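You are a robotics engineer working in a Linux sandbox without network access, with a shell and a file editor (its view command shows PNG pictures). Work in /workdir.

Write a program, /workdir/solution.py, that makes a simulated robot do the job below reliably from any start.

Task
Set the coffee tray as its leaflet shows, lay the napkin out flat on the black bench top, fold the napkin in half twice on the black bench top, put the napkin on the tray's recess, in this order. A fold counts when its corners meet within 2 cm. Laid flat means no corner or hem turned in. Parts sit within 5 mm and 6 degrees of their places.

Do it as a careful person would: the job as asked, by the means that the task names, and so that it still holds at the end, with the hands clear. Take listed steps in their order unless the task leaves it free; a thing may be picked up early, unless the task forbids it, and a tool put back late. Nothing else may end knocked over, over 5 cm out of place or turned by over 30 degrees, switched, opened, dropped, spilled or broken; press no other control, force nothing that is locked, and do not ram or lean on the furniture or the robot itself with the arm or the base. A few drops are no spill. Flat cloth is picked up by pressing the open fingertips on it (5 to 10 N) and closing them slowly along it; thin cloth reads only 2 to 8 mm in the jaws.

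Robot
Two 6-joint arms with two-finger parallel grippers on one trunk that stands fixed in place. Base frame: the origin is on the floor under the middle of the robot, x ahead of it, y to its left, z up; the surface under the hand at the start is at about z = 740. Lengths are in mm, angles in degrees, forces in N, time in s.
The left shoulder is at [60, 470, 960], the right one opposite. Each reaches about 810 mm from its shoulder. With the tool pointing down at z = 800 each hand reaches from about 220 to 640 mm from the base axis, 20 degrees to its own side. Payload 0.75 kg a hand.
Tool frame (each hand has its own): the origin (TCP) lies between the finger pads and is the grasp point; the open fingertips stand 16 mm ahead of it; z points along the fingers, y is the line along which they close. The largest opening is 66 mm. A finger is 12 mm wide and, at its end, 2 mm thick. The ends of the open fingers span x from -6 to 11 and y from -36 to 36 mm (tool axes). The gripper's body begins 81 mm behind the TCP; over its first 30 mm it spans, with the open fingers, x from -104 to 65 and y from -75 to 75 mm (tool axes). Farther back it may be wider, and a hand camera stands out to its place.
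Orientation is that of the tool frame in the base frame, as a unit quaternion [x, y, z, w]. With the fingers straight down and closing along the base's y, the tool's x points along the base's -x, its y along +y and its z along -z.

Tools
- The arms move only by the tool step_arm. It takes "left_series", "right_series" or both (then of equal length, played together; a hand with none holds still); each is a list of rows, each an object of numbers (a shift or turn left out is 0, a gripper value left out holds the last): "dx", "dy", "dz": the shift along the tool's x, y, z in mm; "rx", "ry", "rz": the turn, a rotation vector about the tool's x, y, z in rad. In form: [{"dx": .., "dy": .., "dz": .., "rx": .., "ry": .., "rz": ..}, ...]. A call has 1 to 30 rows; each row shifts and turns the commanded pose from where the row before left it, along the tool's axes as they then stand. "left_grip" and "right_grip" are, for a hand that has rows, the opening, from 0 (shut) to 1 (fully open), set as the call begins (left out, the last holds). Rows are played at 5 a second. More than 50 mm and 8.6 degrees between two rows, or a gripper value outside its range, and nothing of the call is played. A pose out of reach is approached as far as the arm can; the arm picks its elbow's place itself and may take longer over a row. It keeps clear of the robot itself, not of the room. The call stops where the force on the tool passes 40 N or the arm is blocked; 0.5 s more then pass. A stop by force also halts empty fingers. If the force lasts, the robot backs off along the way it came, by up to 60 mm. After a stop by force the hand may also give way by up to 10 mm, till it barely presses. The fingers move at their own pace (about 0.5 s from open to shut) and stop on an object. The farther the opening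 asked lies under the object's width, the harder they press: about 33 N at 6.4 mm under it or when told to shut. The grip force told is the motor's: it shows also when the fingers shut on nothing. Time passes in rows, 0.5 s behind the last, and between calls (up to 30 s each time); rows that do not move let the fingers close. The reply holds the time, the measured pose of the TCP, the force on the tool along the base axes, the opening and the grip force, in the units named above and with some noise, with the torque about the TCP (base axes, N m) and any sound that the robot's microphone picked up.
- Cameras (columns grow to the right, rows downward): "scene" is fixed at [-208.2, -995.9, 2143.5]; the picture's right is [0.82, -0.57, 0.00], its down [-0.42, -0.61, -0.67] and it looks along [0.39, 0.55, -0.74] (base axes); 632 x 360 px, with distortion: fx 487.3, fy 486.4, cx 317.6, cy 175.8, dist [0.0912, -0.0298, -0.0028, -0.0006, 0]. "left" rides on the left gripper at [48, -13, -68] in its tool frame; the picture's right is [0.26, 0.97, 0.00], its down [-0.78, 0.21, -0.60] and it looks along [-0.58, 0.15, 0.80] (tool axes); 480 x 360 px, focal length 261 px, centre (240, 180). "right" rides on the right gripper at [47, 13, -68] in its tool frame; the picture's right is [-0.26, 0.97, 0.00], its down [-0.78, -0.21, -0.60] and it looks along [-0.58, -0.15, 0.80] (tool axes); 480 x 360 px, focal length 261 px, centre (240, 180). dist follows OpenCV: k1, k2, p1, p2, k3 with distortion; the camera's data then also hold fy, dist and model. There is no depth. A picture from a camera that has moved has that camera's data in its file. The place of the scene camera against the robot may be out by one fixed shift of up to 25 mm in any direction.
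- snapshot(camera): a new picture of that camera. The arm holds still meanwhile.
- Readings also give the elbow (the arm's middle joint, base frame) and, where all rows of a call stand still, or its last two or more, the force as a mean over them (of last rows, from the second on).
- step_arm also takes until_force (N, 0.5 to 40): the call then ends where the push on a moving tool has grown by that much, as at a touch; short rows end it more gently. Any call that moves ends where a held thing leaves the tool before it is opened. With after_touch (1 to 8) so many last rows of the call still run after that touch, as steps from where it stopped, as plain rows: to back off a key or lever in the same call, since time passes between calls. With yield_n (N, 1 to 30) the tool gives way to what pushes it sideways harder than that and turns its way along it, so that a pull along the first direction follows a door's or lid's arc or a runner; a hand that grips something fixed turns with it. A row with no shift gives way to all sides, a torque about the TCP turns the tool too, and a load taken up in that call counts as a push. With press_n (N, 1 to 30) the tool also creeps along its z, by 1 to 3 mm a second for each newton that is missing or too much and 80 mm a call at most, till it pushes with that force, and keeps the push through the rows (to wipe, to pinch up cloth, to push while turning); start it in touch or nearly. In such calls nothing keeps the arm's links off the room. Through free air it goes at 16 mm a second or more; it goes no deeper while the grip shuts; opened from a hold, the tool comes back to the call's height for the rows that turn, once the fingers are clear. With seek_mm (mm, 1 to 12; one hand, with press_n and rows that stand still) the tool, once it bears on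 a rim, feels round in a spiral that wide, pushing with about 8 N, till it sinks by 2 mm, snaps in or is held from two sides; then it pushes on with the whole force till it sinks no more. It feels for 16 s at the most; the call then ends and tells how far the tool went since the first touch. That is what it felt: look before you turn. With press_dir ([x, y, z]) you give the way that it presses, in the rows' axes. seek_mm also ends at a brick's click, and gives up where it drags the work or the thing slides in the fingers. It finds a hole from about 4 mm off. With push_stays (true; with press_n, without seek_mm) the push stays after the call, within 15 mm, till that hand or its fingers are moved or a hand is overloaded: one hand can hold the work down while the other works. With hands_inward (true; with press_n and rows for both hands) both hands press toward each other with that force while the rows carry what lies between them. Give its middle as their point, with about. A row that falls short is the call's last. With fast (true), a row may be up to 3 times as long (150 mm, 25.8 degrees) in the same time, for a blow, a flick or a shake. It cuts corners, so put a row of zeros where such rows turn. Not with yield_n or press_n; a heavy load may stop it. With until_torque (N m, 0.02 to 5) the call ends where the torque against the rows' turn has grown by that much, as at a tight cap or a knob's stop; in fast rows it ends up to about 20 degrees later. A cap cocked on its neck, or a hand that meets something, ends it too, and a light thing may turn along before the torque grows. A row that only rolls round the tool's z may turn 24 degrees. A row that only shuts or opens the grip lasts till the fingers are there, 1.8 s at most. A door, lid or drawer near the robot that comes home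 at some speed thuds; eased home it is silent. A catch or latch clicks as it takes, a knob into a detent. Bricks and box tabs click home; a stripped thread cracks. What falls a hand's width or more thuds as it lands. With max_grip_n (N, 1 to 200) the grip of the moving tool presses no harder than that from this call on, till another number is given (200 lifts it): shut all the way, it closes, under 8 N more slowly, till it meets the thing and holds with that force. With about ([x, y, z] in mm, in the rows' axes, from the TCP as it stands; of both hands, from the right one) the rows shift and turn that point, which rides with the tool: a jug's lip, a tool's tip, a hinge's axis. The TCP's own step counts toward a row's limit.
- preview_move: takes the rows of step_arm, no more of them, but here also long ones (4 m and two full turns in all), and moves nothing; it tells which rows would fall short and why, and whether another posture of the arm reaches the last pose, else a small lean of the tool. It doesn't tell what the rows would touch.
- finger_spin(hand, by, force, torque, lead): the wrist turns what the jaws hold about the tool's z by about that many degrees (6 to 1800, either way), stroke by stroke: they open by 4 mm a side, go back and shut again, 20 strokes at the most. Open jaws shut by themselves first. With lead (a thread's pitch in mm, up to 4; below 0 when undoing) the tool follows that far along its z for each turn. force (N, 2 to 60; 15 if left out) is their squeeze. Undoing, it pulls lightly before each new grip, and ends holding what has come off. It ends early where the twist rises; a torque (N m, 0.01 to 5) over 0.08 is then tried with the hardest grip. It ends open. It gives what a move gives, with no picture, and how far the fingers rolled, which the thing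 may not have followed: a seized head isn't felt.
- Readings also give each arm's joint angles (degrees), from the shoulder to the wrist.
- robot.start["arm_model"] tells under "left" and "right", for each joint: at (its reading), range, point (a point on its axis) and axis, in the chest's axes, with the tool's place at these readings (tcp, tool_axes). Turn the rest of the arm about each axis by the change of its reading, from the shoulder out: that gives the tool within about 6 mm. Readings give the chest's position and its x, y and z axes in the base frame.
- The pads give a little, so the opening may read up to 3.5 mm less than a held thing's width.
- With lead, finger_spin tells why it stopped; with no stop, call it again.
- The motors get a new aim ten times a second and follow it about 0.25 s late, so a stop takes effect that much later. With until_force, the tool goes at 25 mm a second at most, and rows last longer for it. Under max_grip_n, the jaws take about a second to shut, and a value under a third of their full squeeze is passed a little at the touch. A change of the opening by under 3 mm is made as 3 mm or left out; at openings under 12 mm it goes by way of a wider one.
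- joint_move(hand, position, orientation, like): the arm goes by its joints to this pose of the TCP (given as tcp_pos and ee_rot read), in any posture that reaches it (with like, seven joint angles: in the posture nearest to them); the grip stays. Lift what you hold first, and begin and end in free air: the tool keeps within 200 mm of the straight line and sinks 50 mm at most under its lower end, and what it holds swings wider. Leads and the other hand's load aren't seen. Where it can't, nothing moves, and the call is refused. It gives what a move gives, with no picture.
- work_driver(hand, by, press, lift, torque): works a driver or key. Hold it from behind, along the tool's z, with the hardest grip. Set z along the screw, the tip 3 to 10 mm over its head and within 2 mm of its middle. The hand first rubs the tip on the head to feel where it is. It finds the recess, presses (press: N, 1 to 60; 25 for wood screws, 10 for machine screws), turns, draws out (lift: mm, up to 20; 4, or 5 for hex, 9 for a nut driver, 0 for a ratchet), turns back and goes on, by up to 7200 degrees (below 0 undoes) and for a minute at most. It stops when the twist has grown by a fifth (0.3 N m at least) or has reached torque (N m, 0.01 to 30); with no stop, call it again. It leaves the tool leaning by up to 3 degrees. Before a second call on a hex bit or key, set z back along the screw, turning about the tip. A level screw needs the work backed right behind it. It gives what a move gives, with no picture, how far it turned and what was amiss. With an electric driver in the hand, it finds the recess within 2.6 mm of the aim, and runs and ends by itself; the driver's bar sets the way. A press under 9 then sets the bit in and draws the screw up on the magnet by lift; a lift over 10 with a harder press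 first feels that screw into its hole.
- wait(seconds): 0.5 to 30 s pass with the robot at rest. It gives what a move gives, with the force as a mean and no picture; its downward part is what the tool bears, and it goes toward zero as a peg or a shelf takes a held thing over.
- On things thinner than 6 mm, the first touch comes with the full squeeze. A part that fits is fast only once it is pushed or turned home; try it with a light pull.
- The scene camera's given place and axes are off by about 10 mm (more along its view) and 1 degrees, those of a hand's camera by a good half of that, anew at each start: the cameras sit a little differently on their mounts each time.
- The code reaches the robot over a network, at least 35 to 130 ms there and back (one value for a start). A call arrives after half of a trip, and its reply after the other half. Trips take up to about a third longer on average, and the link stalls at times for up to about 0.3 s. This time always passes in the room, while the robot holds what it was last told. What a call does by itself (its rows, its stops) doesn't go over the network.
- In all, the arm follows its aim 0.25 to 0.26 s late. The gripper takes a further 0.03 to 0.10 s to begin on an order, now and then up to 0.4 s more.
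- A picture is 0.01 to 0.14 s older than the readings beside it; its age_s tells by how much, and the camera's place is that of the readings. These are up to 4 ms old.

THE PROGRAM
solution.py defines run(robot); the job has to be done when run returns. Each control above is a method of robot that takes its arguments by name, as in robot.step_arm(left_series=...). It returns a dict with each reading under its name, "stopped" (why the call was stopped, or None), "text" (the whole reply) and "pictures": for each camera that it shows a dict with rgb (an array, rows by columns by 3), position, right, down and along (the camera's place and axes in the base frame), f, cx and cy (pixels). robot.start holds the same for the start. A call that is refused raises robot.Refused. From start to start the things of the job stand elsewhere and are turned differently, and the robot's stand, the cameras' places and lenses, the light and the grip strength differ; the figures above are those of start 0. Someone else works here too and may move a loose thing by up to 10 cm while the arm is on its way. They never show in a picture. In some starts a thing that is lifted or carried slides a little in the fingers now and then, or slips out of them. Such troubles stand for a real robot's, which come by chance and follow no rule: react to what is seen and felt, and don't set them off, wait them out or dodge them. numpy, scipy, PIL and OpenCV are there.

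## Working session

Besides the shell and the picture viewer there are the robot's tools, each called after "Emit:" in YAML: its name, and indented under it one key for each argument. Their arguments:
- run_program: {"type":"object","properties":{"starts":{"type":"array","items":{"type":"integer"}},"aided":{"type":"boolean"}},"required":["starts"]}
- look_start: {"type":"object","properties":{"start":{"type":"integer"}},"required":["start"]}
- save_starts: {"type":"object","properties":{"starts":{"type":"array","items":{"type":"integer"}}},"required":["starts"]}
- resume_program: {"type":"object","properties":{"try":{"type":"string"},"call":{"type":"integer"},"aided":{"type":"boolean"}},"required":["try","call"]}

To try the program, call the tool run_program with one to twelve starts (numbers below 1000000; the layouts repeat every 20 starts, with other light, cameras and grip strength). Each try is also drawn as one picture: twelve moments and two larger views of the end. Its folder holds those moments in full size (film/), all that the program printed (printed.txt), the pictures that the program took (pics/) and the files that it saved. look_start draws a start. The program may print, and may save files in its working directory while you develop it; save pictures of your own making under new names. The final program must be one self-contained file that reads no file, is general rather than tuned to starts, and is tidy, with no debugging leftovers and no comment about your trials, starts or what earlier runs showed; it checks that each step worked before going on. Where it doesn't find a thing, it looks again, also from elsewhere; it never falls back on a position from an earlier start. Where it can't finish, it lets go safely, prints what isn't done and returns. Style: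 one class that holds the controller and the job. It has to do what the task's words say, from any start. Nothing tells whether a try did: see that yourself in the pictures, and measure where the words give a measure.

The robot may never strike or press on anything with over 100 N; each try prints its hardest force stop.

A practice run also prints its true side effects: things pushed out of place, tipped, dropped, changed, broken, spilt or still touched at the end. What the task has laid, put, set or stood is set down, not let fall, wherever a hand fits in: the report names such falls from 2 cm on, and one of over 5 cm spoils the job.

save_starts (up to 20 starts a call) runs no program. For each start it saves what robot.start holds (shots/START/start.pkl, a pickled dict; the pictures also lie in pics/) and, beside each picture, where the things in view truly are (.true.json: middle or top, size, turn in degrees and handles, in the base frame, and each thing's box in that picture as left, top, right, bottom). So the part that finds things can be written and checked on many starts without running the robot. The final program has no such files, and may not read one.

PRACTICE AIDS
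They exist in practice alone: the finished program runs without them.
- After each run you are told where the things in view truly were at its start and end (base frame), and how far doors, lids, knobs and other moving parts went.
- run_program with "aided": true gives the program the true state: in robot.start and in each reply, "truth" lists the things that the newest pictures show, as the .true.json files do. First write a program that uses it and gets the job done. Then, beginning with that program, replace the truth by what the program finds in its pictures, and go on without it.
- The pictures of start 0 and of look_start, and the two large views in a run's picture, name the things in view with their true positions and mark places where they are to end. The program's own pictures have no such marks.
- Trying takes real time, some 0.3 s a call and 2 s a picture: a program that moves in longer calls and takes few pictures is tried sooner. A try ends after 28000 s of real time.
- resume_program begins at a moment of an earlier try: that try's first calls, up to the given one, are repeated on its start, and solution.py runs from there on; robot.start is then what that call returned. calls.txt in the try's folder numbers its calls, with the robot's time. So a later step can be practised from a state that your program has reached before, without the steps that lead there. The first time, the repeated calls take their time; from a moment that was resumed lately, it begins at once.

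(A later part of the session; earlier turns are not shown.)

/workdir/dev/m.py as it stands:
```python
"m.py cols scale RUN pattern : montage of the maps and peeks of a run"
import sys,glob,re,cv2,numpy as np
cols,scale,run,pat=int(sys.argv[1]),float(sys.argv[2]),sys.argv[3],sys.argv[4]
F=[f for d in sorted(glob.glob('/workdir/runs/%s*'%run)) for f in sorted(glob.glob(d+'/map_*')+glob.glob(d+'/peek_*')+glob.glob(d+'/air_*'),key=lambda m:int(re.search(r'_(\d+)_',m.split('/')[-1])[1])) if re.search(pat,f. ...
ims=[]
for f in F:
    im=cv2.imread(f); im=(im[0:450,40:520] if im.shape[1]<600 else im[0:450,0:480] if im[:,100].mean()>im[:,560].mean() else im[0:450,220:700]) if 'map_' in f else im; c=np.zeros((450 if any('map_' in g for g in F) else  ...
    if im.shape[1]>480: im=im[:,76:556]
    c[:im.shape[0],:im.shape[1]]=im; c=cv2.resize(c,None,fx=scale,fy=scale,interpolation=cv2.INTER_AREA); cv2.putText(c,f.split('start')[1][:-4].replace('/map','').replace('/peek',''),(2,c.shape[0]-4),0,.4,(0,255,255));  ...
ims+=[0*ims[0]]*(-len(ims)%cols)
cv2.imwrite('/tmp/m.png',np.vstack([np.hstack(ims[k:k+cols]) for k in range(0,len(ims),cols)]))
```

```bash
cd /workdir; cat src/00_head.py src/50_napkin.py src/60_cloth.py
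```

```text
"""Sets the coffee tray, then spreads the napkin, folds it twice and lays it in the tray's recess.

Lengths are in mm and angles in degrees.  Poses are (position, rotation matrix) in the base frame.
The tray doubles as a calibration target: every picture of it refines a model of each arm's errors.
"""
import itertools
from types import SimpleNamespace as Record

import cv2
import numpy as np
from scipy import ndimage
from scipy.spatial.transform import Rotation

UP = np.array([0.0, 0.0, 1.0])
SIDE = {"left": -1, "right": 1}
OTHER = {"left": "right", "right": "left"}

# Arm: link lengths, joint limits kept a little inside the true ones, and the joints' softness.
UPPER_ARM, ELBOW_OFFSET, FOREARM, HAND = 300.0, 60.0, 300.0, 200.0
JOINT_LOW = np.array([-100.0, -60.0, 27.0, -150.0, 12.0, -168.0])
JOINT_HIGH = np.array([100.0, 70.5, 160.0, 150.0, 120.0, 168.0])
COMPLIANCE = np.array([1.0, 0.19, 0.21, 3.0, 1.2, 3.0])  # degrees per N m
STAND_X = 256.0  # how near a low gripper's body may come to the robot's stand
FREE_FORCE = 2.0  # the upward force that friction makes a hand read on its way down

# Gripper, in the tool frame; a finger's y counts outward from half the opening.
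OPENING = 66.0
GRIP = 20.0  # squeeze on the parts, N
TIP = np.array([2.5, 0.0, 16.5])
FINGER_SECTIONS = ((17.0, -2.0, 8.0, 0.0, 2.5), (-36.0, -24.0, 27.0, 4.0, 26.0), (-70.0, -22.0, 22.0, 4.0, 27.0))
BODY_BOXES = (((-23, -76, -99), (21, 76, -75)), ((15, -26, -96), (68, 26, -66)), ((-118, -23, -138), (-20, 23, -95)),
              ((-40, -32, -230), (32, 32, -95)))

# Spread of the arm errors: joint offsets, base shift, base lean, camera shift, camera turn.
ERROR_SPREAD = np.array([0.7, 0.7, 1.0, 2.5, 2.0, 2.0, 5, 5, 3, 0.35, 0.35, 5, 5, 5, 0.8, 0.8, 0.8])
ERRORS = {"left": np.arange(17), "right": np.arange(17, 34)}
TRAY_POSE = np.arange(34, 37)

# Tray, in its own frame: u points from the recess to the seats, v to the left.
BENCH_Z, RECESS_Z, PLATE_Z, RIM_Z = 740.0, 748.0, 755.0, 758.0
TRAY_HALF = np.array([172.0, 115.0])
PLATE_U, RECESS_U = 26.0, -69.0
SEATS = {"glass": (132.5, 72.8, 21.1), "dish": (132.5, 0.0, 25.6), "pumpkin": (132.5, -72.8, 23.1),
         "pot": (61.7, 72.8, 25.4), "jug": (61.7, 0.0, 19.6), "saucer": (61.7, -72.8, 27.4)}

# The parts in the leaflet's order.
#   rim: height, then the radii of the edges seen there; bulge: half height of a rounded body; skirt: a disc's thickness
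#   hue: log(R/G), log(G/B) and log brightness against the bench; patch: the radii between which that colour shows
#   grip: width, fingertips' height and pad depth of the hold; lug: reach and radius of a handle or spout
#   on: the part that carries it; foot: the height of its foot when set; yaw and period: its turn when set
PARTS = {name: Record(**{"bulge": 0.0, "skirt": 0.0, "lug": None, "on": None, "foot": RECESS_Z, "yaw": None, "period": 360.0, **spec})
         for name, spec in dict(
    glass=dict(radius=23.0, height=72.0, rim=(72.0, 21.3, 23.1), hue=(0.0, 0.0, 0.1), patch=(0, 20), grip=(45, 51, 9)),
    dish=dict(radius=24.5, height=12.0, rim=(11.5, 22.0, 24.8), hue=(0.23, 0.8, 0.4), patch=(0, 22), grip=(49, 5.5, 3)),
    candle=dict(radius=19.0, height=22.0, rim=(22.0, 19.1), hue=(0.02, 0.08, 1.1), patch=(0, 18), grip=(38, 11, 5),
                on="dish", foot=752.0),
    pumpkin=dict(radius=25.5, height=46.0, rim=(19.0, 25.0), hue=(0.55, 0.85, 0.45), patch=(6, 22), grip=(49, 13, 6),
                 bulge=21.0, yaw=0.0, period=36.0),
    pot=dict(radius=25.0, height=38.0, rim=(38.0, 22.0, 24.8), hue=(0.42, 0.1, 0.2), patch=(22.5, 25), grip=(49, 19, 9)),
    lid=dict(radius=26.0, height=26.0, rim=(12.0, 26.0), hue=(0.15, 0.24, 0.65), patch=(0, 24), grip=(17, 16, 4),
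             skirt=4.0, on="pot", foot=779.0),
    jug=dict(radius=20.5, height=52.0, rim=(52.0, 15.0, 18.3), hue=(0.02, 0.08, 1.0), patch=(15, 18), grip=(36.5, 36, 12),
             lug=(18.0, 6.0), yaw=90.0),
    saucer=dict(radius=29.0, height=16.0, rim=(16.0, 29.1), hue=(0.02, 0.08, 1.0), patch=(0, 28), grip=(57, 9, 4)),
    cup=dict(radius=26.5, height=50.0, rim=(50.0, 23.8, 26.7), hue=(-0.22, 0.14, 0.2), patch=(24, 26.5), grip=(53, 31, 9),
             lug=(35.0, 9.0), yaw=-90.0, on="saucer", foot=753.0),
).items()}

HEADINGS, TILTS = np.arange(-180.0, 180.0, 6.0), np.arange(-42.0, 52.0, 3.0)  # the holds that are tried

# The bench in the frame of the tray as first seen: where parts may stand and where the napkin has room (each as near
# right and far left corner), the wall, the two leaning leaflets (foot, end, side) and the next table's things.
PARTS_AREA = np.array([[-215.0, -312.0], [350.0, 115.0]])
BENCH_FREE = np.array([[-205.0, 117.0], [222.0, 500.0]])
WALL_U = 378.0
LEAFLETS = ((218.0, 90.0, 1), (170.0, -308.0, -1))
CLUTTER_V, CLUTTER_Z = -335.0, 772.0

NAPKIN = 296.0  # side
FOUR_LAYERS = 3.0  # what the shut jaws read on the twice folded napkin; each layer less takes off about 0.55
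EDGE = 390.0  # the bench's left edge, from the right side of its free part

    # ---------------------------------------------------------------- seeing the napkin

    def on_bench(self, u, v, height=0.0):
        """A point over the bench, counted from the near right corner of its free part."""
        return self.on_tray([BENCH_FREE[0, 0] + u, BENCH_FREE[0, 1] + v, BENCH_Z + height], self.bench)

    def bench_place(self, points):
        return self.to_tray(points, self.bench)[..., :2] - BENCH_FREE[0]

    def on_floor(self, point):
        """The point of the bench, or of the tray's recess, that lies under another."""
        return at_height(point, RECESS_Z if np.all(np.abs(self.to_tray(point)[:2]) < TRAY_HALF) else BENCH_Z)

    def supported(self, point):
        """Whether both open fingers find the bench or the recess's floor under them at this point."""
        u, v = self.bench_place(point)
        rim = np.abs(self.to_tray(point)[:2] - [RECESS_U, 0.0]) - [95.0, 107.0]
        return u > 0 and v < EDGE - 16 and abs(rim.max() - 4) > 18

    def napkin_view(self, view):
        """Takes the other hand and all that stands on the tray out of a picture's mask."""
        view.free = self.tray_free(view)
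        other = OTHER[view.camera]
        position, axes = self.pose(other)
        for piece in self.finger_pieces(self.gap[other]) + [box_corners(*box) for box in BODY_BOXES]:
            self.blank(view, view.free, position + piece @ axes.T)
        return view

    def orange(self, view):
        """How much more orange than the bench each pixel of a picture is; against the tray's oak it takes more."""
        red, green, blue = np.moveaxis(view.rgb + 8, -1, 0)
        beside = view.free.copy()
        self.blank(view, beside, self.on_tray(box_corners([*-TRAY_HALF, BENCH_Z], [*TRAY_HALF, RIM_Z])))
        tint = np.log(red / blue)
        grey = np.clip(np.percentile(np.append(tint[beside > 0], 0.0), 15) + 0.05, -0.2, 0.15)
        return np.where(beside > 0, 0.55 * (tint - grey), np.log(red / green) - 0.4 * grey - 0.3).astype(np.float32)

    def napkin_outline(self, views, reach_over=90.0, floor=BENCH_Z):
        """The napkin's outline, running anticlockwise; which of it is in sight; its middle; the share of it that shows."""
        grid = self.on_tray(self.level_grid(BENCH_FREE[0] - [40, reach_over], BENCH_FREE[1] + [0, 80], floor + 2, 1.0), self.bench)
        orange = np.full(grid.shape[:2], np.inf)
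        self.mosaic = np.zeros(grid.shape) #DEV
        for view in views:
            seen, tint = self.from_above(view, view.free, grid) > 0.99, self.from_above(view, self.orange(view), grid)
            self.mosaic = np.where((seen & (tint < orange + 0.1))[..., None], self.from_above(view, view.rgb, grid), self.mosaic) #DEV
            orange = np.where(seen, np.minimum(orange, tint), orange)
        seen = np.isfinite(orange)
        cloth = ndimage.binary_opening(seen & (orange > 0.22), iterations=1)
        if floor > BENCH_Z + 5:
            cloth = ndimage.binary_closing(ndimage.binary_opening(cloth, iterations=2), np.ones((3, 3)), iterations=13)
        contours = cv2.findContours(cloth.astype(np.uint8), cv2.RETR_EXTERNAL, cv2.CHAIN_APPROX_NONE)[0]
        contour = max(contours, key=cv2.contourArea, default=None)
        self.picture = np.dstack([cloth, seen, np.clip(np.where(seen, orange, 0), 0, 1)]) * 255.0, grid #DEV
        if contour is None or cv2.contourArea(contour) < 300:
            return None
        columns, rows = contour[:, 0].T
        points = ndimage.gaussian_filter1d(grid[rows, columns], 1.5, axis=0, mode="wrap")
        sighted = ndimage.binary_erosion(seen, iterations=3)[rows, columns]
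        run = np.r_[0.0, np.cumsum(length(np.roll(points, -1, 0) - points))]
        even = np.arange(0, run[-1], 1.0)
        points = np.stack([np.interp(even, run[:-1], column) for column in points.T], 1)
        sighted = np.interp(even, run[:-1], sighted) > 0.99
        slices = np.cross(points, np.roll(points, -1, 0))[:, 2] / 2
        middle = at_height(slices @ (points + np.roll(points, -1, 0)) / (3 * slices.sum()), floor)
        order = slice(None, None, 1 if slices.sum() > 0 else -1)
        return Record(points=at_height_all(points[order], floor), sighted=sighted[order], middle=middle,
                      share=abs(slices.sum()) / NAPKIN ** 2)

    @staticmethod
    def napkin_corners(outline, reach=45):
        """The outline's corners, each with its tip, angle, inward direction and the straight runs beside it."""
        points, count = outline.points, len(outline.points)
        before, after = (unit(np.roll(points, k, 0) - points) for k in (20, -20))
        bend = np.degrees(np.arctan2(np.cross(after, before)[:, 2], np.sum(before * after, 1))) % 360
        corners = []
        for index in np.flatnonzero((bend == ndimage.minimum_filter1d(bend, 31, mode="wrap")) & (bend < 140)):
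            if not outline.sighted[(index + np.arange(-25, 26)) % count].all():
                continue
            sides, runs = [], []
            for way in (1, -1):
                side = points[(index + way * np.arange(5, min(300, count // 2))) % count]
                near = side[:reach - 5]
                along = np.linalg.svd(near - near.mean(0), full_matrices=False)[2][0]
                along *= np.sign(along @ (near[-1] - near[0]))
                astray = length(np.cross(side - near.mean(0), along)) > 4.0 + 0.07 * np.arange(len(side))
                sides.append((near.mean(0), along))
                runs.append(5 + int(astray.argmax() if astray.any() else len(side)))
            (a, along_a), (b, along_b) = sides
            angle = np.degrees(np.arccos(np.clip(along_a @ along_b, -1, 1)))
            meet = a + along_a * np.cross(b - a, along_b)[2] / max(np.cross(along_a, along_b)[2], 0.1)
            tip = meet if length(meet - points[index]) < 6 else points[index]
            corners.append(Record(tip=at_height(tip, BENCH_Z), angle=angle, inward=unit(along_a + along_b), runs=runs,
                                  sides=(along_a, along_b), blunt=length(meet - points[index]), index=index))
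        return corners

    @staticmethod
    def frame_of(outline):
        """The least rectangle around an outline.

        It has a middle, axes (away from the robot, and to the left), sizes along these, and corners from the near right
        one anticlockwise; `tips` are the outline's outermost points toward those corners.
        """
        axes = direction(wrap(cv2.minAreaRect(outline.points[:, :2].astype(np.float32))[2], 90) + np.array([0.0, 90.0]))
        local, signs = (outline.points - outline.middle) @ axes.T, np.array([[-1, -1], [1, -1], [1, 1], [-1, 1]])
        middle, size = outline.middle + 0.5 * (local.min(0) + local.max(0)) @ axes, np.ptp(local, axis=0)
        return Record(middle=middle, axes=axes, size=size, corners=middle + 0.5 * signs * size @ axes,
                      tips=outline.points[(local @ signs.T).argmax(0)], outward=unit(signs @ axes))

    def survey_napkin(self):
        """The napkin's outline, seen from high above by the left hand."""
        middle, ways = (self.on_bench(215, 190), (-50, 25)) if self.gap["right"] > 20 else (self.on_bench(270, 240), (-20, 40))
        ways = sorted(ways, key=lambda way: abs(wrap(way - self.heading.get("left", 0))))
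        for shift, reach_over in (([0, 0, 0], 90.0), ([-60, -90, 0], 240.0), ([30, 90, 0], 240.0)):
            views = [self.napkin_view(self.look_down("left", middle + shift, 470, way)) for way in ways]
            outline = self.napkin_outline(views, reach_over)
            if outline and outline.share > 0.7 and not outline.sighted.all():
                hidden = outline.points[~outline.sighted]
                views.append(self.napkin_view(self.look_down("left", 0.6 * hidden[len(hidden) // 2] + 0.4 * outline.middle, 430)))
                outline = self.napkin_outline(views, reach_over)
            self.draw("survey", outline, self.napkin_corners(outline) if outline else []); self.tell("survey %.2f" % (outline.share if outline else 0), self.on_bench(0, 0)) #DEV
            if outline and outline.share > 0.06:
                return outline
        raise self.Trouble("the napkin is not to be seen")

    def outline_near(self, hand, place, distance=270.0):
        """The part of the napkin's outline that a hand sees from near a place."""
        target = place - 20 * unit(at_height(place - self.shoulder(hand), 0))
        outline = self.napkin_outline([self.napkin_view(self.look_down(hand, target, distance))])
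        self.draw("near" + hand[0], outline, self.napkin_corners(outline) if outline else [], [place]); self.tell("near", self.on_bench(0, 0)) #DEV
        return outline

    def folded_outline(self, place, size, hand="left"):
        """The whole outline of the folded napkin, from two close pictures or, if it lies elsewhere, from more."""
        self.use(hand)
        for distance in 190 + 0.55 * size + np.array([0, 50, 100]):
            outward = bearing(place - self.shoulder(hand))
            ways = sorted((outward - 35, outward + 35), key=lambda way: abs(wrap(way - self.heading.get(hand, 0))))
            views = [self.napkin_view(self.look_down(hand, place, distance, way)) for way in ways]
            outline = self.napkin_outline(views, 240.0, place[2])
            self.draw("folded", outline); self.tell("folded", self.on_bench(0, 0)) #DEV
            if outline and outline.sighted.mean() > 0.93 and length(outline.middle - place) < 90:
                return outline
            place = outline.middle if outline else place
        self.use("left")
        return self.survey_napkin()

    # ---------------------------------------------------------------- handling cloth

    def tip(self, hand):
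        position, axes = self.pose(hand)
        return position + axes @ TIP

    def leaning(self, hand, tip, heading):
        """Tool pose with the fingertips at `tip`, or short of it and higher, leaning no more than reach and hold ask for."""
        outward, slant = bearing(tip - self.shoulder(hand)), 28 * (hand == "right" and self.caught)
        roll, in_recess = np.clip(outward - heading, -162, 162), np.all(np.abs(self.to_tray(tip)[:2]) < TRAY_HALF)
        for short in np.arange(0.0, 300.0, 5.0):
            near, steepest = tip - short * direction(outward) + min(short, 40) * UP, np.inf
            for lean in np.arange(20.0, 95.0, 3.0) if short else sorted(np.arange(-40.0, 95.0), key=lambda a: abs(a - slant)):
                axes = tool_axes(outward, lean) @ turn("z", roll)
                q = self.joints_for(hand, near - axes @ TIP, axes)
                if lean < steepest and q[1] < JOINT_HIGH[1] - 3 and 32 < q[2] < 150 and abs(q[3]) < 90 and 16 < q[4] < 112:
                    if lean < 20 or self.clearance(near - axes @ TIP, axes, 0, (), in_recess and not short) > 4:
                        return near - axes @ TIP, axes
                    steepest = lean
        return tip - axes @ TIP, axes

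    def steady(self, paths):
        """Smooths joint paths over a hanging cloth's period, so that they do not set it swinging."""
        weights = np.convolve(np.full(5, 0.2), np.full(4, 0.25))
        padded = {hand: np.array([self.joints(hand)] * 7 + path + path[-1:] * 7) for hand, path in paths.items()}
        return {hand: list(np.stack([np.convolve(q, weights, "valid") for q in path.T], 1)) for hand, path in padded.items()}

    def convey(self, paths, shape=dict, **options):
        """Follows joint paths, and goes on after a stop which only told that the cloth has crept in the fingers."""
        for _ in range(4):
            if self.follow(shape(paths), **options):
                return True
            if "left the tool" not in (self.reply["stopped"] or "") or not all(map(self.holds_cloth, paths)):
                break
            away = sum(length(path - self.joints(hand)) for hand, path in paths.items())
            passed = np.argmin(away + 0.5 * np.arange(len(away)))
            paths = {hand: path[passed:] for hand, path in paths.items()}
        return False

    def carry(self, ways, step=26.0, **options):
        """Leads one hand or both along waypoints, each a point and the bearing in which the held cloth leaves it."""
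        marks = {}
        for hand, way in ways.items():
            rows = [np.r_[self.tip(hand), self.heading[hand]]]
            for point, inward in way:
                heading = rows[-1][3] + wrap(inward + self.twist[hand] - rows[-1][3])
                roll = heading - bearing(point - self.shoulder(hand))
                rows.append(np.r_[point, heading - 360 * np.sign(roll) * (abs(roll) > 205)])
            marks[hand] = np.array(rows)
        moves = np.array([np.diff(m, axis=0) for m in marks.values()])
        counts = np.maximum(length(moves[..., :3]) / step, np.abs(moves[..., 3]) / 7.0).max(0)
        times = np.concatenate([k + np.arange(1, n + 1) / n for k, n in enumerate(np.ceil(counts + 1e-6))])
        paths = {}
        for hand, m in marks.items():
            samples = np.stack([np.interp(times, np.arange(len(m)), column) for column in m.T], 1)
            first = self.pose(hand)[1]
            rest = spin_vector(self.leaning(hand, m[0, :3], m[0, 3])[1].T @ first)
            paths[hand] = []
            for t, row in zip(times, samples):
                position, axes = self.leaning(hand, row[:3], row[3])
                tip, axes = position + axes @ TIP, axes @ spin(rest * max(0.0, 1 - t))
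                paths[hand].append(self.joints_for(hand, tip - axes @ TIP, axes))
            self.heading[hand] = m[-1, 3]
        return self.convey(paths, self.steady, **options)

    def pinch_pose(self, hand, point, line, either_way=True):
        """Heading and tool orientation, with level jaws, that reach a point on the bench; nearly along `line`."""
        outward = bearing(point - self.shoulder(hand))
        best = None
        for change, reverse in itertools.product(sorted(range(-90, 91, 6), key=abs), (0, 180)[:1 + either_way]):
            aside = wrap(line + change + reverse - outward)
            for tilt in sorted(range(-45, 52, 3), key=abs) if abs(aside) < 145 else ():
                axes, cost = tool_axes(outward + aside, tilt), abs(tilt) + 0.5 * abs(change) + 20 * (either_way and abs(aside) > 90)
                if best is not None and cost >= best[0]:
                    break
                at = point - axes @ TIP
                if (all(self.reaches(hand, at + z * UP, axes, 3) for z in (0, 30)) and self.room_beside(hand, at, axes) > 12
                        and self.clearance(at, axes, 46, (), point[2] > BENCH_Z + 3) > 5):
                    best = cost, outward + aside, axes
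        return best and best[1:]

    def hover(self, hand, point, axes, gap, height=12.0):
        """Brings the fingertips down to just over a point on the bench."""
        at = point - axes @ TIP
        if length((self.tip(hand) - point)[:2]) > 60 or length(spin_vector(self.pose(hand)[1].T @ axes)) > 25:
            self.swing_to(hand, at + 50 * UP - 30 * axes[:, 2], axes, gap=gap)
        self.line_to(hand, at + (height + 14) * UP, axes, gap=gap)
        self.line_to(hand, at + (height + 1) * UP, axes, step=8, rest=2)
        self.settle(hand, at + height * UP, axes, TIP, within=(2.0, max(1.0, height / 3), 1.0), tries=4)

    def touch_down(self, hand, point, axes, gap, force):
        """Presses the fingertips on a point of the cloth."""
        self.hover(hand, point, axes, gap)
        self.line_to(hand, point + 3 * UP - axes @ TIP, axes, step=5)
        return self.bear_down(hand, force, point[2] + 2)

    def slide(self, hand, shift, force=0.0, step=10.0, **options):
        """Moves the fingertips level by `shift`, bearing down with the given force."""
        start = self.pose(hand)
        path = self.straight(hand, start, (start[0] + shift, start[1]), step)
        return self.follow({hand: [q + self.give(hand, q, -force * UP) for q in path]}, **options)

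    def press_on(self, hand, point, inward, gap, press, either_way=True):
        """Presses the open fingertips on the cloth, so that the pleat between them will run along the bearing `inward`."""
        pose = self.pinch_pose(hand, point, inward, either_way)
        if pose is not None:
            self.heading[hand], axes = pose
            self.twist[hand] = wrap(pose[0] - inward)
            self.touch_down(hand, point, axes, gap, press)
            self.log("press", hand, self.gap[hand], self.tip(hand) - point, self.reply[hand + "_ft_force"], round(inward), round(self.heading[hand]), round(np.degrees(np.arccos(-axes[2, 2])))) #DEV
        return pose is not None

    def gather(self, hands):
        """Closes the pressing fingertips slowly, then firmly; tells whether they hold a pleat."""
        for force in (7, 200):
            self.play({hand: [self.inverse(hand, *self.command[hand])] for hand in hands}, gap=0, max_grip_n=force)
            self.log("soft" if force < 10 else "firm", *[(hand, self.gap[hand]) for hand in hands]) #DEV
        return all(0.9 < self.gap[hand] < 15 for hand in hands)

    def pinch(self, hand, point, inward, gap=36.0, press=6.0):
        return self.press_on(hand, point, inward, gap, press) and self.gather([hand])

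    def holds_cloth(self, hand):
        return 0.15 < self.gap[hand] < 15

    def let_go(self, hand, gap=36.0):
        """Opens the fingers and draws them off the cloth."""
        self.set_gap(hand, gap)
        position, axes = self.pose(hand)
        self.line_to(hand, position + [0, 0, 50] - 30 * axes[:, 2])

    def ease_off(self, hands, gap=36.0, floor=BENCH_Z):
        """Lets go of cloth that lies down: the fingertips press as they open, which spreads their pleat again."""
        for hand in hands:
            self.bear_down(hand, 3.0, floor + 4)
            self.set_gap(hand, gap)
        for hand in hands:
            position, axes = self.pose(hand)
            self.line_to(hand, position + 20 * UP - 5 * axes[:, 2], step=8)
            self.line_to(hand, position + 35 * UP - 60 * axes[:, 2])

    def trail(self, hand):
        """Lays the napkin, which hangs from one hand, down along the free bench."""
        self.set_gap(OTHER[hand], OPENING)
        self.use(hand)
        if hand == "left":
            way = [(self.on_bench(130, 140, 380), -135.0), (self.on_bench(290, 310, 8), -135.0)]
        else:
            way = [(self.on_bench(*self.home(), z) + run * direction(30), 30.0) for run, z in ((self.farthest(30), 330), (0, 8))]
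        self.carry({hand: way}, rest=1)

    def put_down(self, hands=("left", "right")):
        """Sets down what these hands still hold of the napkin; the right hand then goes out of the way."""
        for _ in range(2):
            holding = [hand for hand in SIDE if self.holds_cloth(hand)]
            if any(self.tip(hand)[2] > BENCH_Z + 45 for hand in holding if hand in hands):
                self.log("ALOFT", holding) #DEV
                if len(holding) == 2:
                    self.lay_down(1, length(self.tip("left") - self.tip("right")) - 5)
                else:
                    self.trail(holding[0])
        for hand in hands:
            if self.gap[hand] < 20:
                if self.holds_cloth(hand) and self.tip(hand)[2] < BENCH_Z + 20:
                    self.ease_off([hand])
                else:
                    self.let_go(hand)
        if "right" in hands:
            self.caught = False
            self.park("right")

    def drag(self, point, shift, skim=0.0, hand="left"):
        """Draws the napkin along by the shut fingertips, which first skim up to `point` over it."""
        way = unit(shift)
        poses = [self.pinch_pose(hand, place, bearing(way)) for place in (point - skim * way, point + shift)]
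        if None in poses:
            return False
        self.heading[hand], axes = max(poses, key=lambda pose: pose[1][2, 2])
        self.hover(hand, point - skim * way, axes, 0, 4.0 if skim else 12.0)
        self.line_to(hand, point + 3 * UP - axes @ TIP, axes, step=10, rest=1)
        self.bear_down(hand, 4.0, point[2] + 2)
        self.slide(hand, shift, 4.0, rest=1)
        self.line_to(hand, self.pose(hand)[0] + 45 * UP)
        return True

    def shift_napkin(self, outline, shift, veer=0.0, hand="left", floor=BENCH_Z):
        """Draws the napkin along by the edge that leads, so far beside its middle that it turns by about `veer`."""
        way, offsets = unit(shift), outline.points - outline.middle
        inertia = 0.146 * outline.share * NAPKIN ** 2
        lever = np.clip(np.radians(veer) * inertia / length(shift), -100, 100)
        aside = np.where(offsets @ way > 0, np.abs(np.cross(offsets, way)[:, 2] - lever), np.inf)
        offset = offsets[aside.argmin()]
        offset = offset - 22 * unit(offset)
        stroke = shift + lever * length(shift) / inertia * np.cross(UP, offset)
        return self.drag(at_height(outline.middle + offset, floor), stroke, hand=hand)

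    def steer(self, hand, point, legs, gap=44):
        """Moves the napkin under the open fingertips, which press on it about `point`.

        Each leg gives where that point is to go, and how far the napkin is to have turned by then.
        """
        marks = np.array([[*place[:2], point[2], twist] for place, twist in [(point, 0.0), *legs]])
        rows = np.vstack([marks[:1], *[np.linspace(a, b, 3 + int(length((b - a)[:3]) / 12 + abs(b - a)[3] / 7))[1:] for a, b in zip(marks, marks[1:])]])
        facing = bearing(rows.mean(0)[:3] - self.shoulder(hand)) - (marks[:, 3].min() + marks[:, 3].max()) / 2
        for tilt, aside in itertools.product(sorted(range(-30, 45, 3), key=abs), (0, -25, 25, -50, 50)):
            poses = [(row[:3] - axes @ TIP, axes) for row in rows for axes in [tool_axes(facing + aside + row[3], tilt)]]
            if all(self.reaches(hand, *pose, 3) for pose in poses) and all(self.clearance(*pose, gap, (), True) > 6 for pose in poses[::3] + poses[-1:]):
                self.touch_down(hand, point, poses[0][1], gap, 5.0)
                self.log("steer", hand, tilt, aside, (self.tip(hand) - point).round(1), self.reply[hand + "_ft_force"]) #DEV
                sunk = (self.tip(hand) - point)[2] * UP
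                path = [self.joints_for(hand, position + sunk, axes) for position, axes in poses]
                self.follow({hand: [q + self.give(hand, q, -5.0 * UP) for q in path]}, rest=1)
                self.line_to(hand, self.pose(hand)[0] + 45 * UP)
                self.heading[hand] = facing + aside + marks[-1, 3]
                return True
        return False
```

```bash
cd /workdir; cat src/70_fold.py src/80_dev.py src/90_run.py; cat exp/m1.py exp/n4.py exp/common.py
```

```text
    # ---------------------------------------------------------------- folding

    def middle_line(self, outline):
        """The places at which the right and the left hand pinch the line midway between the near and the far hem."""
        frame = self.frame_of(outline)
        deep, across = frame.axes @ (outline.points - frame.middle).T
        near, far = (np.polyfit(across[on], deep[on], 1) for side in (-1, 1)
                     for on in [(side * deep > 0.3 * frame.size[0]) & (np.abs(across) < 120)])
        middle = (near + far) / 2 if frame.size[0] > NAPKIN - 25 else far - [0, NAPKIN / 2 - 2]
        ends = across[np.abs(deep - np.polyval(middle, across) - 5) < 15]
        return np.array([frame.middle + [np.polyval(middle, end), end] @ frame.axes for end in (ends.min() + 30, ends.max() - 30)])

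    def present(self, outline):
        """Shifts and turns the flat napkin until the right hand reaches its middle line; gives the holds then, or None.

        Where the bench lies far to the left, that takes the near half hanging over the bench's edge.
        """
        roomy = self.pinch_pose("right", self.on_bench(152, 50), 90) is not None
        for attempt in range(5 if roomy else 9):
            frame, holds = self.frame_of(outline), self.middle_line(outline)
            line, middle = bearing(holds[1] - holds[0]), holds.mean(0)
            if outline.share * NAPKIN ** 2 < 0.85 * frame.size.prod() or frame.size[1] < NAPKIN - 20 or roomy and outline.share < 0.93:
                return None
            pose = self.pinch_pose("right", holds[0], line)
            if pose and abs(wrap(pose[0] - line, 180)) < 7 + 3 * attempt:
                return holds
            veer = wrap(self.bench[2] + 90 - 3 * roomy - line)
            shift = self.on_bench(152, 168) - middle if roomy else self.on_bench(20, 41) - middle - turn("z", veer) @ (holds[0] - middle)
            self.log("present", shift.round(), round(veer), "%.2f" % outline.share, self.bench_place(holds).round().tolist()) #DEV
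            if roomy:
                moved = self.shift_napkin(outline, shift, veer)
            else:
                shift *= min(1, 70 / length(shift))
                point = middle - (self.bench_place(middle + shift)[0] - 25) * frame.axes[0] + UP
                moved = self.steer("left", point, [(point + shift, veer)])
            if not moved:
                return None
            outline = self.survey_napkin()
        return None

    def fold_by_middle(self, outline):
        """Folds the napkin in half: lifted by its middle line, its halves hang side by side and are laid down together.

        On the way down the hems first brush along the bench, which turns their corners out.
        """
        holds = self.present(outline)
        if holds is None:
            return False
        line, spacing = bearing(holds[1] - holds[0]), length(holds[1] - holds[0]) + 3
        holds = dict(zip(("right", "left"), holds))
        self.use("right")
        self.log("MIDLINE", (np.array(list(holds.values())) - self.on_bench(0, 0))[:, :2].round().tolist()); self.mark("mid%d" % self.robot.n) #DEV
        if not (all(self.press_on(hand, point, line, 47, 8, either_way=False) for hand, point in holds.items()) and self.gather(SIDE)):
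            self.ease_off([hand for hand in SIDE if self.tip(hand)[2] < BENCH_Z + 20], 47)
            return False
        self.tell("held", self.on_bench(0, 0)) #DEV
        (u, v), run = np.clip(self.home(), (0, 42), (40, 50)), min(260, self.farthest(0) - 10)
        stroke = ((1, 165), (0.95, 146), (0.55, 106), (0.1, 15), (0, 8))
        ways = {hand: [(point + 110 * UP, line), (point + 170 * UP, line),
                       *[(self.on_bench(u + share * run, v + spacing * (hand == "left"), z), 90) for share, z in stroke]]
                for hand, point in holds.items()}
        self.carry({hand: way[:3] for hand, way in ways.items()}, rest=2)
        self.tell("hang", self.on_bench(0, 0)); self.log("tips", *[(self.tip(h) - self.on_bench(0, 0)).round() for h in holds], *self.gap.values()) #DEV
        self.carry({hand: way[3:] for hand, way in ways.items()}, rest=2)
        self.tell("down", self.on_bench(0, 0)); self.log("tips", *[(self.tip(h) - self.on_bench(0, 0)).round() for h in holds], *self.gap.values()) #DEV
        held = all(map(self.holds_cloth, SIDE))
        if max(self.tip(hand)[2] for hand in SIDE) < BENCH_Z + 45:
            for hand in SIDE:
                self.let_go(hand)
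        return held

    def folded_to(self, outline, size, leeway=0.0):
        """Whether an outline is a clean rectangle of this size."""
        frame = self.frame_of(outline)
        missing = length(frame.corners - frame.tips)
        self.log("SHAPE", frame.size.round(), missing.round(), "fill %.3f" % (outline.share * NAPKIN ** 2 / frame.size.prod()), "turn", round(bearing(frame.axes[0])), "true", self.corner_gaps()) #DEV
        return bool(np.all(np.abs(frame.size - size - 2.5) < 10 + leeway) and missing.max() < 21 + leeway)

    # ---------------------------------------------------------------- holding the napkin by its left end

    def overhang(self, outline, out, quarters=0):
        """Brings the napkin, turned by so many quarters, to stand `out` over the bench's left edge; gives its outline then, or None."""
        for attempt in range(4):
            frame = self.frame_of(outline)
            size, twist = np.roll(frame.size, quarters), 90 * quarters + self.bench[2] - bearing(frame.axes[0])
            u, v = self.bench_place(frame.middle)
            goal = self.on_bench(np.clip(u, size[0] / 2 + 20, size[0] / 2 + 45), EDGE + out - size[1] / 2)
            self.log("END", round(u), round(v + size[1] / 2), frame.size.round(), round(bearing(frame.axes[0]), 1)) #DEV
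            if np.all(np.abs(goal - frame.middle)[:2] < [20, 6 + attempt]) and abs(twist) < 7:
                return outline
            lead = (size[1] / 2 - 50 - out) * direction(90 + self.bench[2])
            point = frame.middle + turn("z", -twist) @ lead
            if not self.steer("left", point + 3 * UP, [(goal + lead, twist)]):
                return None
            outline, quarters = self.folded_outline(goal, size.max()), 0
            if length(self.frame_of(outline).size - size) > 25:
                return None
        return None

    def lead_tips(self, marks, way, step=18.0, **options):
        """Leads the left hand's fingertips through marks, with the jaws closing across the bearing `way`.

        A mark is a point and the angle by which the fingers lean toward the tray, or as near to that as reach allows.
        """
        path, start = [], self.pose("left")
        for tip, lean in marks:
            leans = sorted(np.arange(-40.0, 90.0, 2.0), key=lambda angle: abs(angle - lean))
            poses = [(tip - axes @ TIP, axes) for angle in leans for axes in [self.end_axes(way, angle)]]
            goal = next((pose for pose in poses if self.reaches("left", *pose, 4)), poses[0])
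            path += self.straight("left", start, goal, step)
            start = goal
        return self.convey({"left": path}, **options) and start

    @staticmethod
    def end_axes(way, lean):
        return turn("z", way) @ turn("x", -lean) @ tool_axes(0)

    def far_corner(self, outline, side):
        """The far corner, on the left (1) or the right (-1), that the folded napkin's outermost hems make."""
        frame = self.frame_of(outline)
        (deep, across), half = frame.axes * [[1], [side]] @ (outline.points - frame.middle).T, frame.size / 2
        far = np.percentile(np.append(deep[(across > half[1] - 45) & (deep > half[0] - 25)], half[0] - 25), 85)
        end = np.percentile(np.append(across[(deep > half[0] - 55) & (across > half[1] - 25)], half[1] - 25), 70)
        return frame.middle + [far, side * end] @ frame.axes

    def grip_end(self, place, way, depth=np.inf):
        """Shuts the left hand's jaws on both faces of the overhanging end, at most `depth` deep; gives where, and the thickness."""
        axes, left = self.end_axes(way, 76), direction(way + 90)
        hold = at_height(place - min(self.bench_place(place)[1] - EDGE - 5, depth) * left, BENCH_Z + 2)
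        if length(self.tip("left") - hold) > 45:
            self.swing_to("left", hold + 75 * left + 85 * UP, axes, gap=56)
            self.lead_tips([(hold + 50 * left, 76), (hold + 6 * left, 76)], way, rest=2)
        else:
            self.set_gap("left", 56)
            self.lead_tips([(hold + 2 * left, 76)], way, step=6, rest=2)
        self.settle("left", hold - axes @ TIP, axes, TIP, within=(1.5, 2.0, 1.5), tries=3)
        hold, gaps = self.tip("left"), []
        for _ in range(1 if np.isinf(depth) else 3):
            self.set_gap("left", 0, max_grip_n=200)
            gaps.append(self.gap["left"])
        self.log("end hold", gaps, self.bench_place(hold).round(1), self.bench_place(place).round(1)); self.tell("end", self.on_bench(0, 0)) #DEV
        return hold, np.mean(gaps)

    def leave_end(self, way):
        """Opens the left hand and takes it off the overhanging end."""
        aside = self.tip("left") + 55 * direction(way + 90)
        self.set_gap("left", 56)
        self.lead_tips([(aside, 76), (aside + 90 * UP, 76)], way)

    def set_end_down(self, tip, lean, way):
        """Brings the held end to its place, lets it go and draws the fingers away; tells whether it was still held."""
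        pose = self.lead_tips([(tip, lean)], way, step=10, rest=2)
        if pose:
            self.settle("left", *pose, TIP, within=(1.2, 1.5, 1.5), tries=4)
        held = self.holds_cloth("left")
        self.log("end down", self.gap["left"], (self.tip("left") - tip).round(1)); self.tell("down", self.on_bench(0, 0)) #DEV
        self.set_gap("left", 24)
        position, axes = self.pose("left")
        self.line_to("left", position - 50 * axes[:, 2], step=10)
        return held

    def fold_from_left(self, outline):
        """Folds the strip in half: its overhanging left end is turned over onto the right one, far corner on far corner."""
        (away, left), corner = self.frame_of(outline).axes, self.far_corner(outline, 1)
        way = bearing(away)
        hold, thickness = self.grip_end(corner - 35 * away, way)
        if not 1.0 < thickness < 6:
            self.leave_end(way)
            return False
        goal = at_height(self.far_corner(outline, -1) + (hold - corner) @ away * away + ((corner - hold) @ left + 10) * left, BENCH_Z)
        self.log("FOLD2", self.bench_place(goal).round()) #DEV
        arc = ((0.94, 50, 70), (0.74, 110, 50), (0.5, 120, 25), (0.27, 105, 0), (0.09, 65, -20), (0.01, 35, -30))
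        self.lead_tips([(at_height(goal + share * (hold - goal), BENCH_Z + z), lean) for share, z, lean in arc], way, rest=1)
        return self.set_end_down(goal + 12 * UP, -30, way)

    def fold_twice(self, outline, leeway):
        """Folds the flat napkin twice; gives its outline then, or None where a fold has gone amiss."""
        if not self.fold_by_middle(outline):
            return None
        self.put_down()
        self.mark("f1_%d" % self.robot.n) #DEV
        outline, self.next_corner = self.folded_outline(self.on_bench(105, 170), NAPKIN), 2
        outline = self.folded_to(outline, (NAPKIN / 2, NAPKIN), leeway + 3) and self.overhang(outline, 26)
        if not (outline and self.fold_from_left(outline)):
            return None
        self.mark("f2_%d" % self.robot.n) #DEV
        self.next_corner = 1
        return self.folded_outline(outline.middle - NAPKIN / 4 * self.frame_of(outline).axes[1], NAPKIN / 2)

    # ---------------------------------------------------------------- the napkin's way to the tray

    def take_corners(self, outline, leeway):
        """Takes the folded napkin near its overhanging loose corners, if all four are felt at the very tip; gives the hold, or None."""
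        away, corner = self.frame_of(outline).axes[0], self.far_corner(outline, 1)
        way = bearing(away)
        at_tip = self.grip_end(corner - (10 + leeway) * away, way, 16 + leeway)[1]
        if at_tip > FOUR_LAYERS - 0.6:
            hold, thickness = self.grip_end(corner - 30 * away, way)
            self.log("LAYERS %.2f %.2f" % (at_tip, thickness), "true", self.corner_gaps()) #DEV
            if FOUR_LAYERS - 0.55 < thickness < 8:
                return hold
        self.log("LAYERS short %.2f" % at_tip, "true", self.corner_gaps()) #DEV
        self.leave_end(way)
        return None

    def lift_to_recess(self, outline, hold):
        """Lays the folded napkin, which is held by its left hems, as far into the recess as it hangs straight."""
        frame = self.frame_of(outline)
        deep, across = frame.axes @ (hold - frame.middle)
        way, hang = self.estimate[TRAY_POSE][2], across + frame.size[1] / 2
        left, axes = direction(way + 90), self.end_axes(way, 58)
        stroke = hang * np.array([z * UP - back * left for back, z in
                                  ((0.86, 1.15), (0.84, 0.98), (0.68, 0.85), (0.42, 0.62), (0.2, 0.36), (0.06, 0.2))])
        for short in np.arange(0.0, 130.0, 5.0):
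            goal = self.on_tray([RECESS_U - 4 + deep, across + short, RECESS_Z])
            if self.reaches("left", goal + stroke[0] - axes @ TIP, axes, 4):
                break
        self.lead_tips([(hold + 60 * UP - 25 * left, 50), (hold + 120 * UP - 70 * left, 15), (hold + 170 * UP - 140 * left, 0),
                        (goal + stroke[0] + 20 * UP + 70 * left, 0), (goal + stroke[0], 0)], way, step=22, rest=4)
        self.log("over", short, self.gap["left"], self.bench_place(self.tip("left")).round()); self.tell("over", self.on_bench(0, 0)) #DEV
        self.lead_tips(list(zip(goal + stroke[1:], (0, 0, 15, 30, 40))), way, step=12, rest=1)
        self.tell("laying", self.on_bench(0, 0)) #DEV
        self.set_end_down(goal + (13 if short < 25 else 20) * UP, 45, way)

    def put_in_recess(self, outline, leeway):
        """Brings the folded napkin to the middle of the recess; tells whether it lies there, still folded."""
        middle, quarters = self.on_tray([RECESS_U, 0.0, RECESS_Z]), 1
        for attempt in range(8):
            frame = self.frame_of(outline)
            off, twist = self.to_tray(frame.middle)[:2] - [RECESS_U, 0.0], self.estimate[TRAY_POSE][2] - bearing(frame.axes[0])
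            self.log("OFF", off.round(), round(twist)) #DEV
            arched = frame.size[0] < NAPKIN / 2 - 8 - 5 * attempt
            if np.all(np.abs(off) < [11 + attempt, 18 + attempt]) and abs(twist) < 7 + attempt and not arched:
                return self.folded_to(outline, NAPKIN / 2 - 4, leeway + 12)
            if off[1] > TRAY_HALF[1] + 60:
                outline = self.folded_to(outline, NAPKIN / 2, leeway + 2) and self.overhang(outline, 30, quarters)
                quarters, self.next_corner = 0, 2
                self.mark("out%d" % self.robot.n) #DEV
                hold = self.take_corners(outline, leeway) if outline else None
                if hold is None:
                    return False
                self.lift_to_recess(outline, hold)
            elif arched and off[1] < 45:
                near = at_height(frame.middle + np.array([20 - frame.size[0] / 2, 25]) @ frame.axes, RECESS_Z + 3)
                self.drag(near, -np.clip(off[0] + 88 - frame.size[0] / 2, 10, 45) * frame.axes[0], hand="right")
            else:
                lead = np.clip(off[1] - 45, 0, 55) * frame.axes[1]
                self.steer("right", at_height(frame.middle - lead, RECESS_Z + 5), [(middle - turn("z", twist) @ lead, twist)])
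            outline = self.folded_outline(middle + 20 * direction(90), NAPKIN / 2, "right")
        return False

    def do_napkin(self):
        """Lays the napkin flat, folds it and puts it on the tray, beginning anew where a step goes amiss."""
        for attempt in range(7):
            self.done = [step for step in self.done if step in PARTS]
            outline, leeway = self.lay_flat(), max(attempt - 2, 0)
            self.done.append("flat")
            self.mark("flat%d" % self.robot.n) #DEV
            outline = self.fold_twice(outline, leeway)
            if outline:
                self.done.append("folded")
                if self.put_in_recess(outline, leeway):
                    self.done.append("placed")
                    return
        raise self.Trouble("the napkin's folds did not come out")

    # ---------------------------------------------------------------- the whole job

    def leave(self):
        """Sets down whatever the hands still hold, and takes them clear."""
        for hand in SIDE:
            if 15 < self.gap[hand] < OPENING - 4 and self.reply[hand + "_gripper_force"] > 5:
                self.line_to(hand, at_height(self.pose(hand)[0], BENCH_Z + 15), step=6, until_force=12)
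                self.release(hand, OPENING)
        if self.estimate[TRAY_POSE].any():
            self.put_down()
        self.park("left")

    def work(self):
        """Does the job, and prints how it stands."""
        try:
            self.locate_tray()
            for hand in SIDE:
                self.calibrate_arm(hand)
                self.park(hand)
            self.set_tray()
            self.do_napkin()
        except (self.Trouble, self.robot.Refused) as trouble:
            print("Stopped:", trouble)
        self.leave()
        steps = {**{name: "setting the " + name for name in PARTS}, "flat": "laying the napkin flat",
                 "folded": "folding the napkin", "placed": "putting the napkin on the recess"}
        undone = [words for step, words in steps.items() if step not in self.done]
        print("Not done: %s." % ", ".join(undone) if undone else "The tray is set, and the folded napkin lies on its recess.")
    def log(self, *a): #DEV
        print("%6.1f #%d" % (self.reply.get("time_s", 0), getattr(self.robot, "n", 0)), *a, file=open("log.txt", "a")) #DEV
    def peek(self, tag, camera="scene"): #DEV
        r = self.robot.snapshot(camera=camera) #DEV
        cv2.imwrite("peek_%03d_%s.png" % (self.robot.n, tag), np.asarray(r["pictures"][camera]["rgb"])[..., ::-1]) #DEV
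        for t in r.get("truth") or []: #DEV
            if t["name"] == "napkin": self.log("TRUTH", tag, np.array(t["own_corners"]).astype(int).tolist(), t["lies_open"], t["top_z"]) #DEV
    def mark(self, tag, **extra): #DEV
        save(self, self.robot, tag, **extra) #DEV
    def draw(self, tag, outline, corners=(), marks=()): #DEV
        im, grid = self.picture #DEV
        im = np.where(im[..., 1:2] > 0, self.mosaic[..., ::-1] * 1.3, 0).clip(0, 255).astype(np.uint8).copy() #DEV
        px = lambda p: tuple(int(round(v)) for v in (self.to_tray(p) - self.to_tray(grid[0, 0]))[1::-1]) #DEV
        for p, s in zip(outline.points[::3], outline.sighted[::3]) if outline else (): cv2.circle(im, px(p), 0, (0, 255, 0) if s else (255, 0, 255)) #DEV
        for k in corners: #DEV
            cv2.line(im, px(k.tip), px(k.tip + 22 * k.inward), (255, 255, 0)) #DEV
            cv2.putText(im, "%d %d/%d" % (k.angle, *k.runs), px(k.tip), 0, 0.45, (255, 255, 255)) #DEV
        for p in marks: cv2.circle(im, px(p), 3, (255, 0, 0), -1) #DEV
        cv2.imwrite("map_%03d_%s.png" % (self.robot.n, tag), im) #DEV
    def truth(self, name="napkin"): #DEV
        return next((t for t in self.reply.get("truth") or [] if name in t["name"]), None) #DEV
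    def tell(self, tag, origin=(0, 0, 0)): #DEV
        t = self.truth() #DEV
        if t: self.log("TRUTH", tag, (np.array(t["own_corners"]) - origin).astype(int).tolist(), t["lies_open"], t["top_z"]) #DEV
    def true_part(self, name): #DEV
        LONG = dict(glass='small water glass', dish='brass candle dish', pumpkin='mini pumpkin', pot='red sugar pot', jug='little cream jug', saucer='little saucer', cup='green coffee cup', lid='wooden sugar lid', candle='night light candle') #DEV
        t, tray = self.truth(LONG[name]), self.truth("oak coffee tray") #DEV
        if tray: self.true_tray = tray #DEV
        if not t or not hasattr(self, "true_tray"): return None #DEV
        yaw = t["yaw"] + {"jug": 180, "pumpkin": 90}.get(name, 0) #DEV
        c = np.array([*t["centre"][:2], t["foot_top_z"][0]]) - (8.5 * direction(yaw) if name == "cup" else 0) #DEV
        ty = wrap(self.true_tray["yaw"], 90) #DEV
        return self.on_tray(self.to_tray(c, [*self.true_tray["centre"][:2], ty])), yaw - ty + self.estimate[36], t["tilt"] #DEV
    def miss_of(self, part): #DEV
        t = self.true_part(part.name) #DEV
        return t and "%s y%s t%d" % ((t[0] - part.foot).round(1), "" if part.yaw is None else round(wrap(t[1] - part.yaw, PARTS[part.name].period)), t[2]) #DEV
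    def check_parts(self): #DEV
        for n, p in self.parts.items(): #DEV
            t = self.true_part(n) #DEV
            if t and (length(t[0] - p.foot) > 4.5 or t[2] > 3): self.log("!! OFF", n, self.miss_of(p)) #DEV
    def corner_gaps(self): #DEV
        t = self.truth() #DEV
        if t: C = np.array(t["own_corners"]); return sorted(round(length(C[k] - C[k - 1])) for k in range(4)) + [round(length(C[k] - C[k + 2])) for k in (0, 1)] #DEV
    def draw_air(self, view, grid, rows, columns): #DEV
        im = self.from_above(view, view.rgb, grid)[..., ::-1].clip(0, 255).astype(np.uint8).copy(); m = np.zeros(im.shape[:2], np.uint8); m[rows, columns] = 1 #DEV
        cv2.drawContours(im, cv2.findContours(m, cv2.RETR_EXTERNAL, cv2.CHAIN_APPROX_NONE)[0], -1, (0, 255, 0)); cv2.imwrite("air_%03d_low.png" % self.robot.n, im) #DEV


def run(robot):
    CoffeeTrayJob(robot).work()
exec(open('/workdir/exp/common.py').read())
class Budget(Exception): pass
LIMIT=[540]
_lift=CoffeeTrayJob.lift_napkin
def lift(J,o,*a):
    J.check_parts()
    if J.robot.n>LIMIT[0]: raise Budget()
    return _lift(J,o,*a)
CoffeeTrayJob.lift_napkin=lift
def run(robot):
    import traceback,os,json
    key='%.0f %.0f %.0f'%tuple(np.round(robot.start['pictures']['scene']['position']))
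    if os.environ.get('DRY') or key in json.load(open('/workdir/dev/cal.json')):
        J,x=begin(robot); J.log('TY',x.ty); LIMIT[0]=430
    else:
        J=CoffeeTrayJob(Rec(robot)); LIMIT[0]=570
    J.next_corner=None
    if os.environ.get('DRY')and os.environ.get('AIR'):
        CoffeeTrayJob.smooth_out=lambda J,o,b:(o,False); low=CoffeeTrayJob.lowest_corner
        CoffeeTrayJob.lowest_corner=lambda J:(low(J),J.tip('left')+[20,10,-350])[1]
    elif os.environ.get('DRY'):
        _ft=CoffeeTrayJob.folded_to
        CoffeeTrayJob.folded_to=lambda J,o,s,*a:(_ft(J,o,s),True)[1]; CoffeeTrayJob.smooth_out=lambda J,o,b:(o,True)
    if os.environ.get('LATE'):
        _oh=CoffeeTrayJob.overhang; CoffeeTrayJob.overhang=lambda J,o,*a:(_oh(J,o,*a),o)[1]
        _ge=CoffeeTrayJob.grip_end; CoffeeTrayJob.grip_end=lambda J,*a:(_ge(J,*a)[0],3.0)
    try:
        if not J.done:
            J.locate_tray()
            for h in SIDE: J.calibrate_arm(h); J.park(h)
            J.mark('cal'); J.set_tray(); J.mark('set'); J.log('SET')
        J.do_napkin(); J.log('RESULT done',J.corner_gaps())
    except Budget: J.log('RESULT budget')
    except Exception: J.log('RESULT',traceback.format_exc()[-900:])
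    J.leave(); J.log('END')
exec(open('/workdir/exp/common.py').read())
class Budget(Exception): pass
_lift=CoffeeTrayJob.lift_napkin
def lift(J,o,*a):
    if J.robot.n>90: raise Budget()
    return _lift(J,o,*a)
CoffeeTrayJob.lift_napkin=lift
_sv=CoffeeTrayJob.survey_napkin
def sv(J):
    o=_sv(J)
    if J.robot.n>175 and J.gap['right']>20: raise Budget()
    return o
CoffeeTrayJob.survey_napkin=sv
_so=CoffeeTrayJob.smooth_out
def so(J,o,b):
    J.faults(o); f=J.frame_of(o); C=X(J,None).tc()
    miss=[length((C-c)[:,:2]).min() for c in f.corners]; J.log('MISS',np.round(miss))
    J.comb_corner(o,int(np.argmax(miss)))
    return _so(J,J.survey_napkin(),b)
CoffeeTrayJob.smooth_out=so
def run(robot):
    import traceback,os
    J,x=begin(robot); J.next_corner=None; J.log('TY',x.ty)
    try: J.lay_flat(); J.log('RESULT flat',J.corner_gaps())
    except Budget: J.log('RESULT budget')
    except Exception: J.log('RESULT',traceback.format_exc()[-900:])
    J.leave(); J.log('END')
class X:
    def __init__(s,J,robot): s.J=J; s.robot=robot; s.ty=round((J.estimate[35]+72)/100)*100-72
    def W(s,p):
        "truth -> calibrated world"
        return s.J.on_tray(np.array(p,float)-[460,s.ty,0])
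    def tc(s): return s.W(s.J.truth()['own_corners'])
    def uv(s,tag):
        J=s.J; o=J.on_bench(0,0); t=J.truth(); J.log(tag,(s.tc()-o).round().astype(int).tolist(),t['lies_open'],t['top_z']-740,'tips',[(J.tip(h)-o).round().astype(int).tolist() for h in('right','left')],[J.gap[h] for h in('right','left')])
def begin(robot):
    "calibrated job with virtual parts"
    import os,json
    robot=Rec(robot)
    if os.environ.get('DRY'):
        J,_=restore(CoffeeTrayJob,robot,*os.environ['DRY'].split())
        return J,X(J,robot)
    key=lambda s:'%.0f %.0f %.0f'%tuple(np.round(s['pictures']['scene']['position']))
    known=json.load(open('/workdir/dev/cal.json'))
    if key(robot.start) in known:
        J,_=restore(CoffeeTrayJob,robot,known[key(robot.start)],'cal'); J.note(robot.start); J.command=dict(J.reading); J.adrift=set(SIDE); J.heading={}
        J.park('right')
    else:
        J=CoffeeTrayJob(robot); J.locate_tray()
        for h in SIDE: J.calibrate_arm(h); J.park(h)
        J.done=list(PARTS); J.parts={n:J.place_of(n) for n in PARTS}; J.mark('cal')
    return J,X(J,robot)
def variant():
    import os
    L=open('/workdir/dev/queue.txt').read().split('\n')
    if not os.environ.get('DRY'): open('/workdir/dev/queue.txt','w').write('\n'.join(L[1:]))
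    return L[0].split()
def spread4(x,tag):
    C=x.tc(); x.uv(tag); x.J.log(tag,'SPREAD',round(max(length(a-b) for a in C for b in C)))
def resumed(robot,cands):
    "restore the checkpoint whose readings match robot.start"
    import os,pickle
    robot=Rec(robot)
    if os.environ.get('DRY'): return restore(CoffeeTrayJob,robot,*os.environ['DRY'].split())[0]
    def off(c):
        st=pickle.load(open('/workdir/runs/%s/ck_%s.pkl'%c,'rb'))[0]
        return sum(length(st['reading'][h][0]-robot.start[h+'_tcp_pos']) for h in SIDE)
    c=min(cands,key=off); print(c,round(off(c),1))
    return restore(CoffeeTrayJob,robot,*c)[0]
```

```bash
cd /workdir; python3 dev/m.py 8 0.5 115 survey; ls runs/115_start0 | head -30
```

```text
air_027_low.png
air_029_low.png
calls.txt
ck_c7.pkl
ck_c85.pkl
film
film.png
log.pkl
log.txt
map_007_survey.png
map_053_holds.png
map_053_survey.png
map_055_nearl.png
map_085_survey.png
map_097_survey.png
map_109_survey.png
map_121_survey.png
pics
printed.txt
solution.py
```

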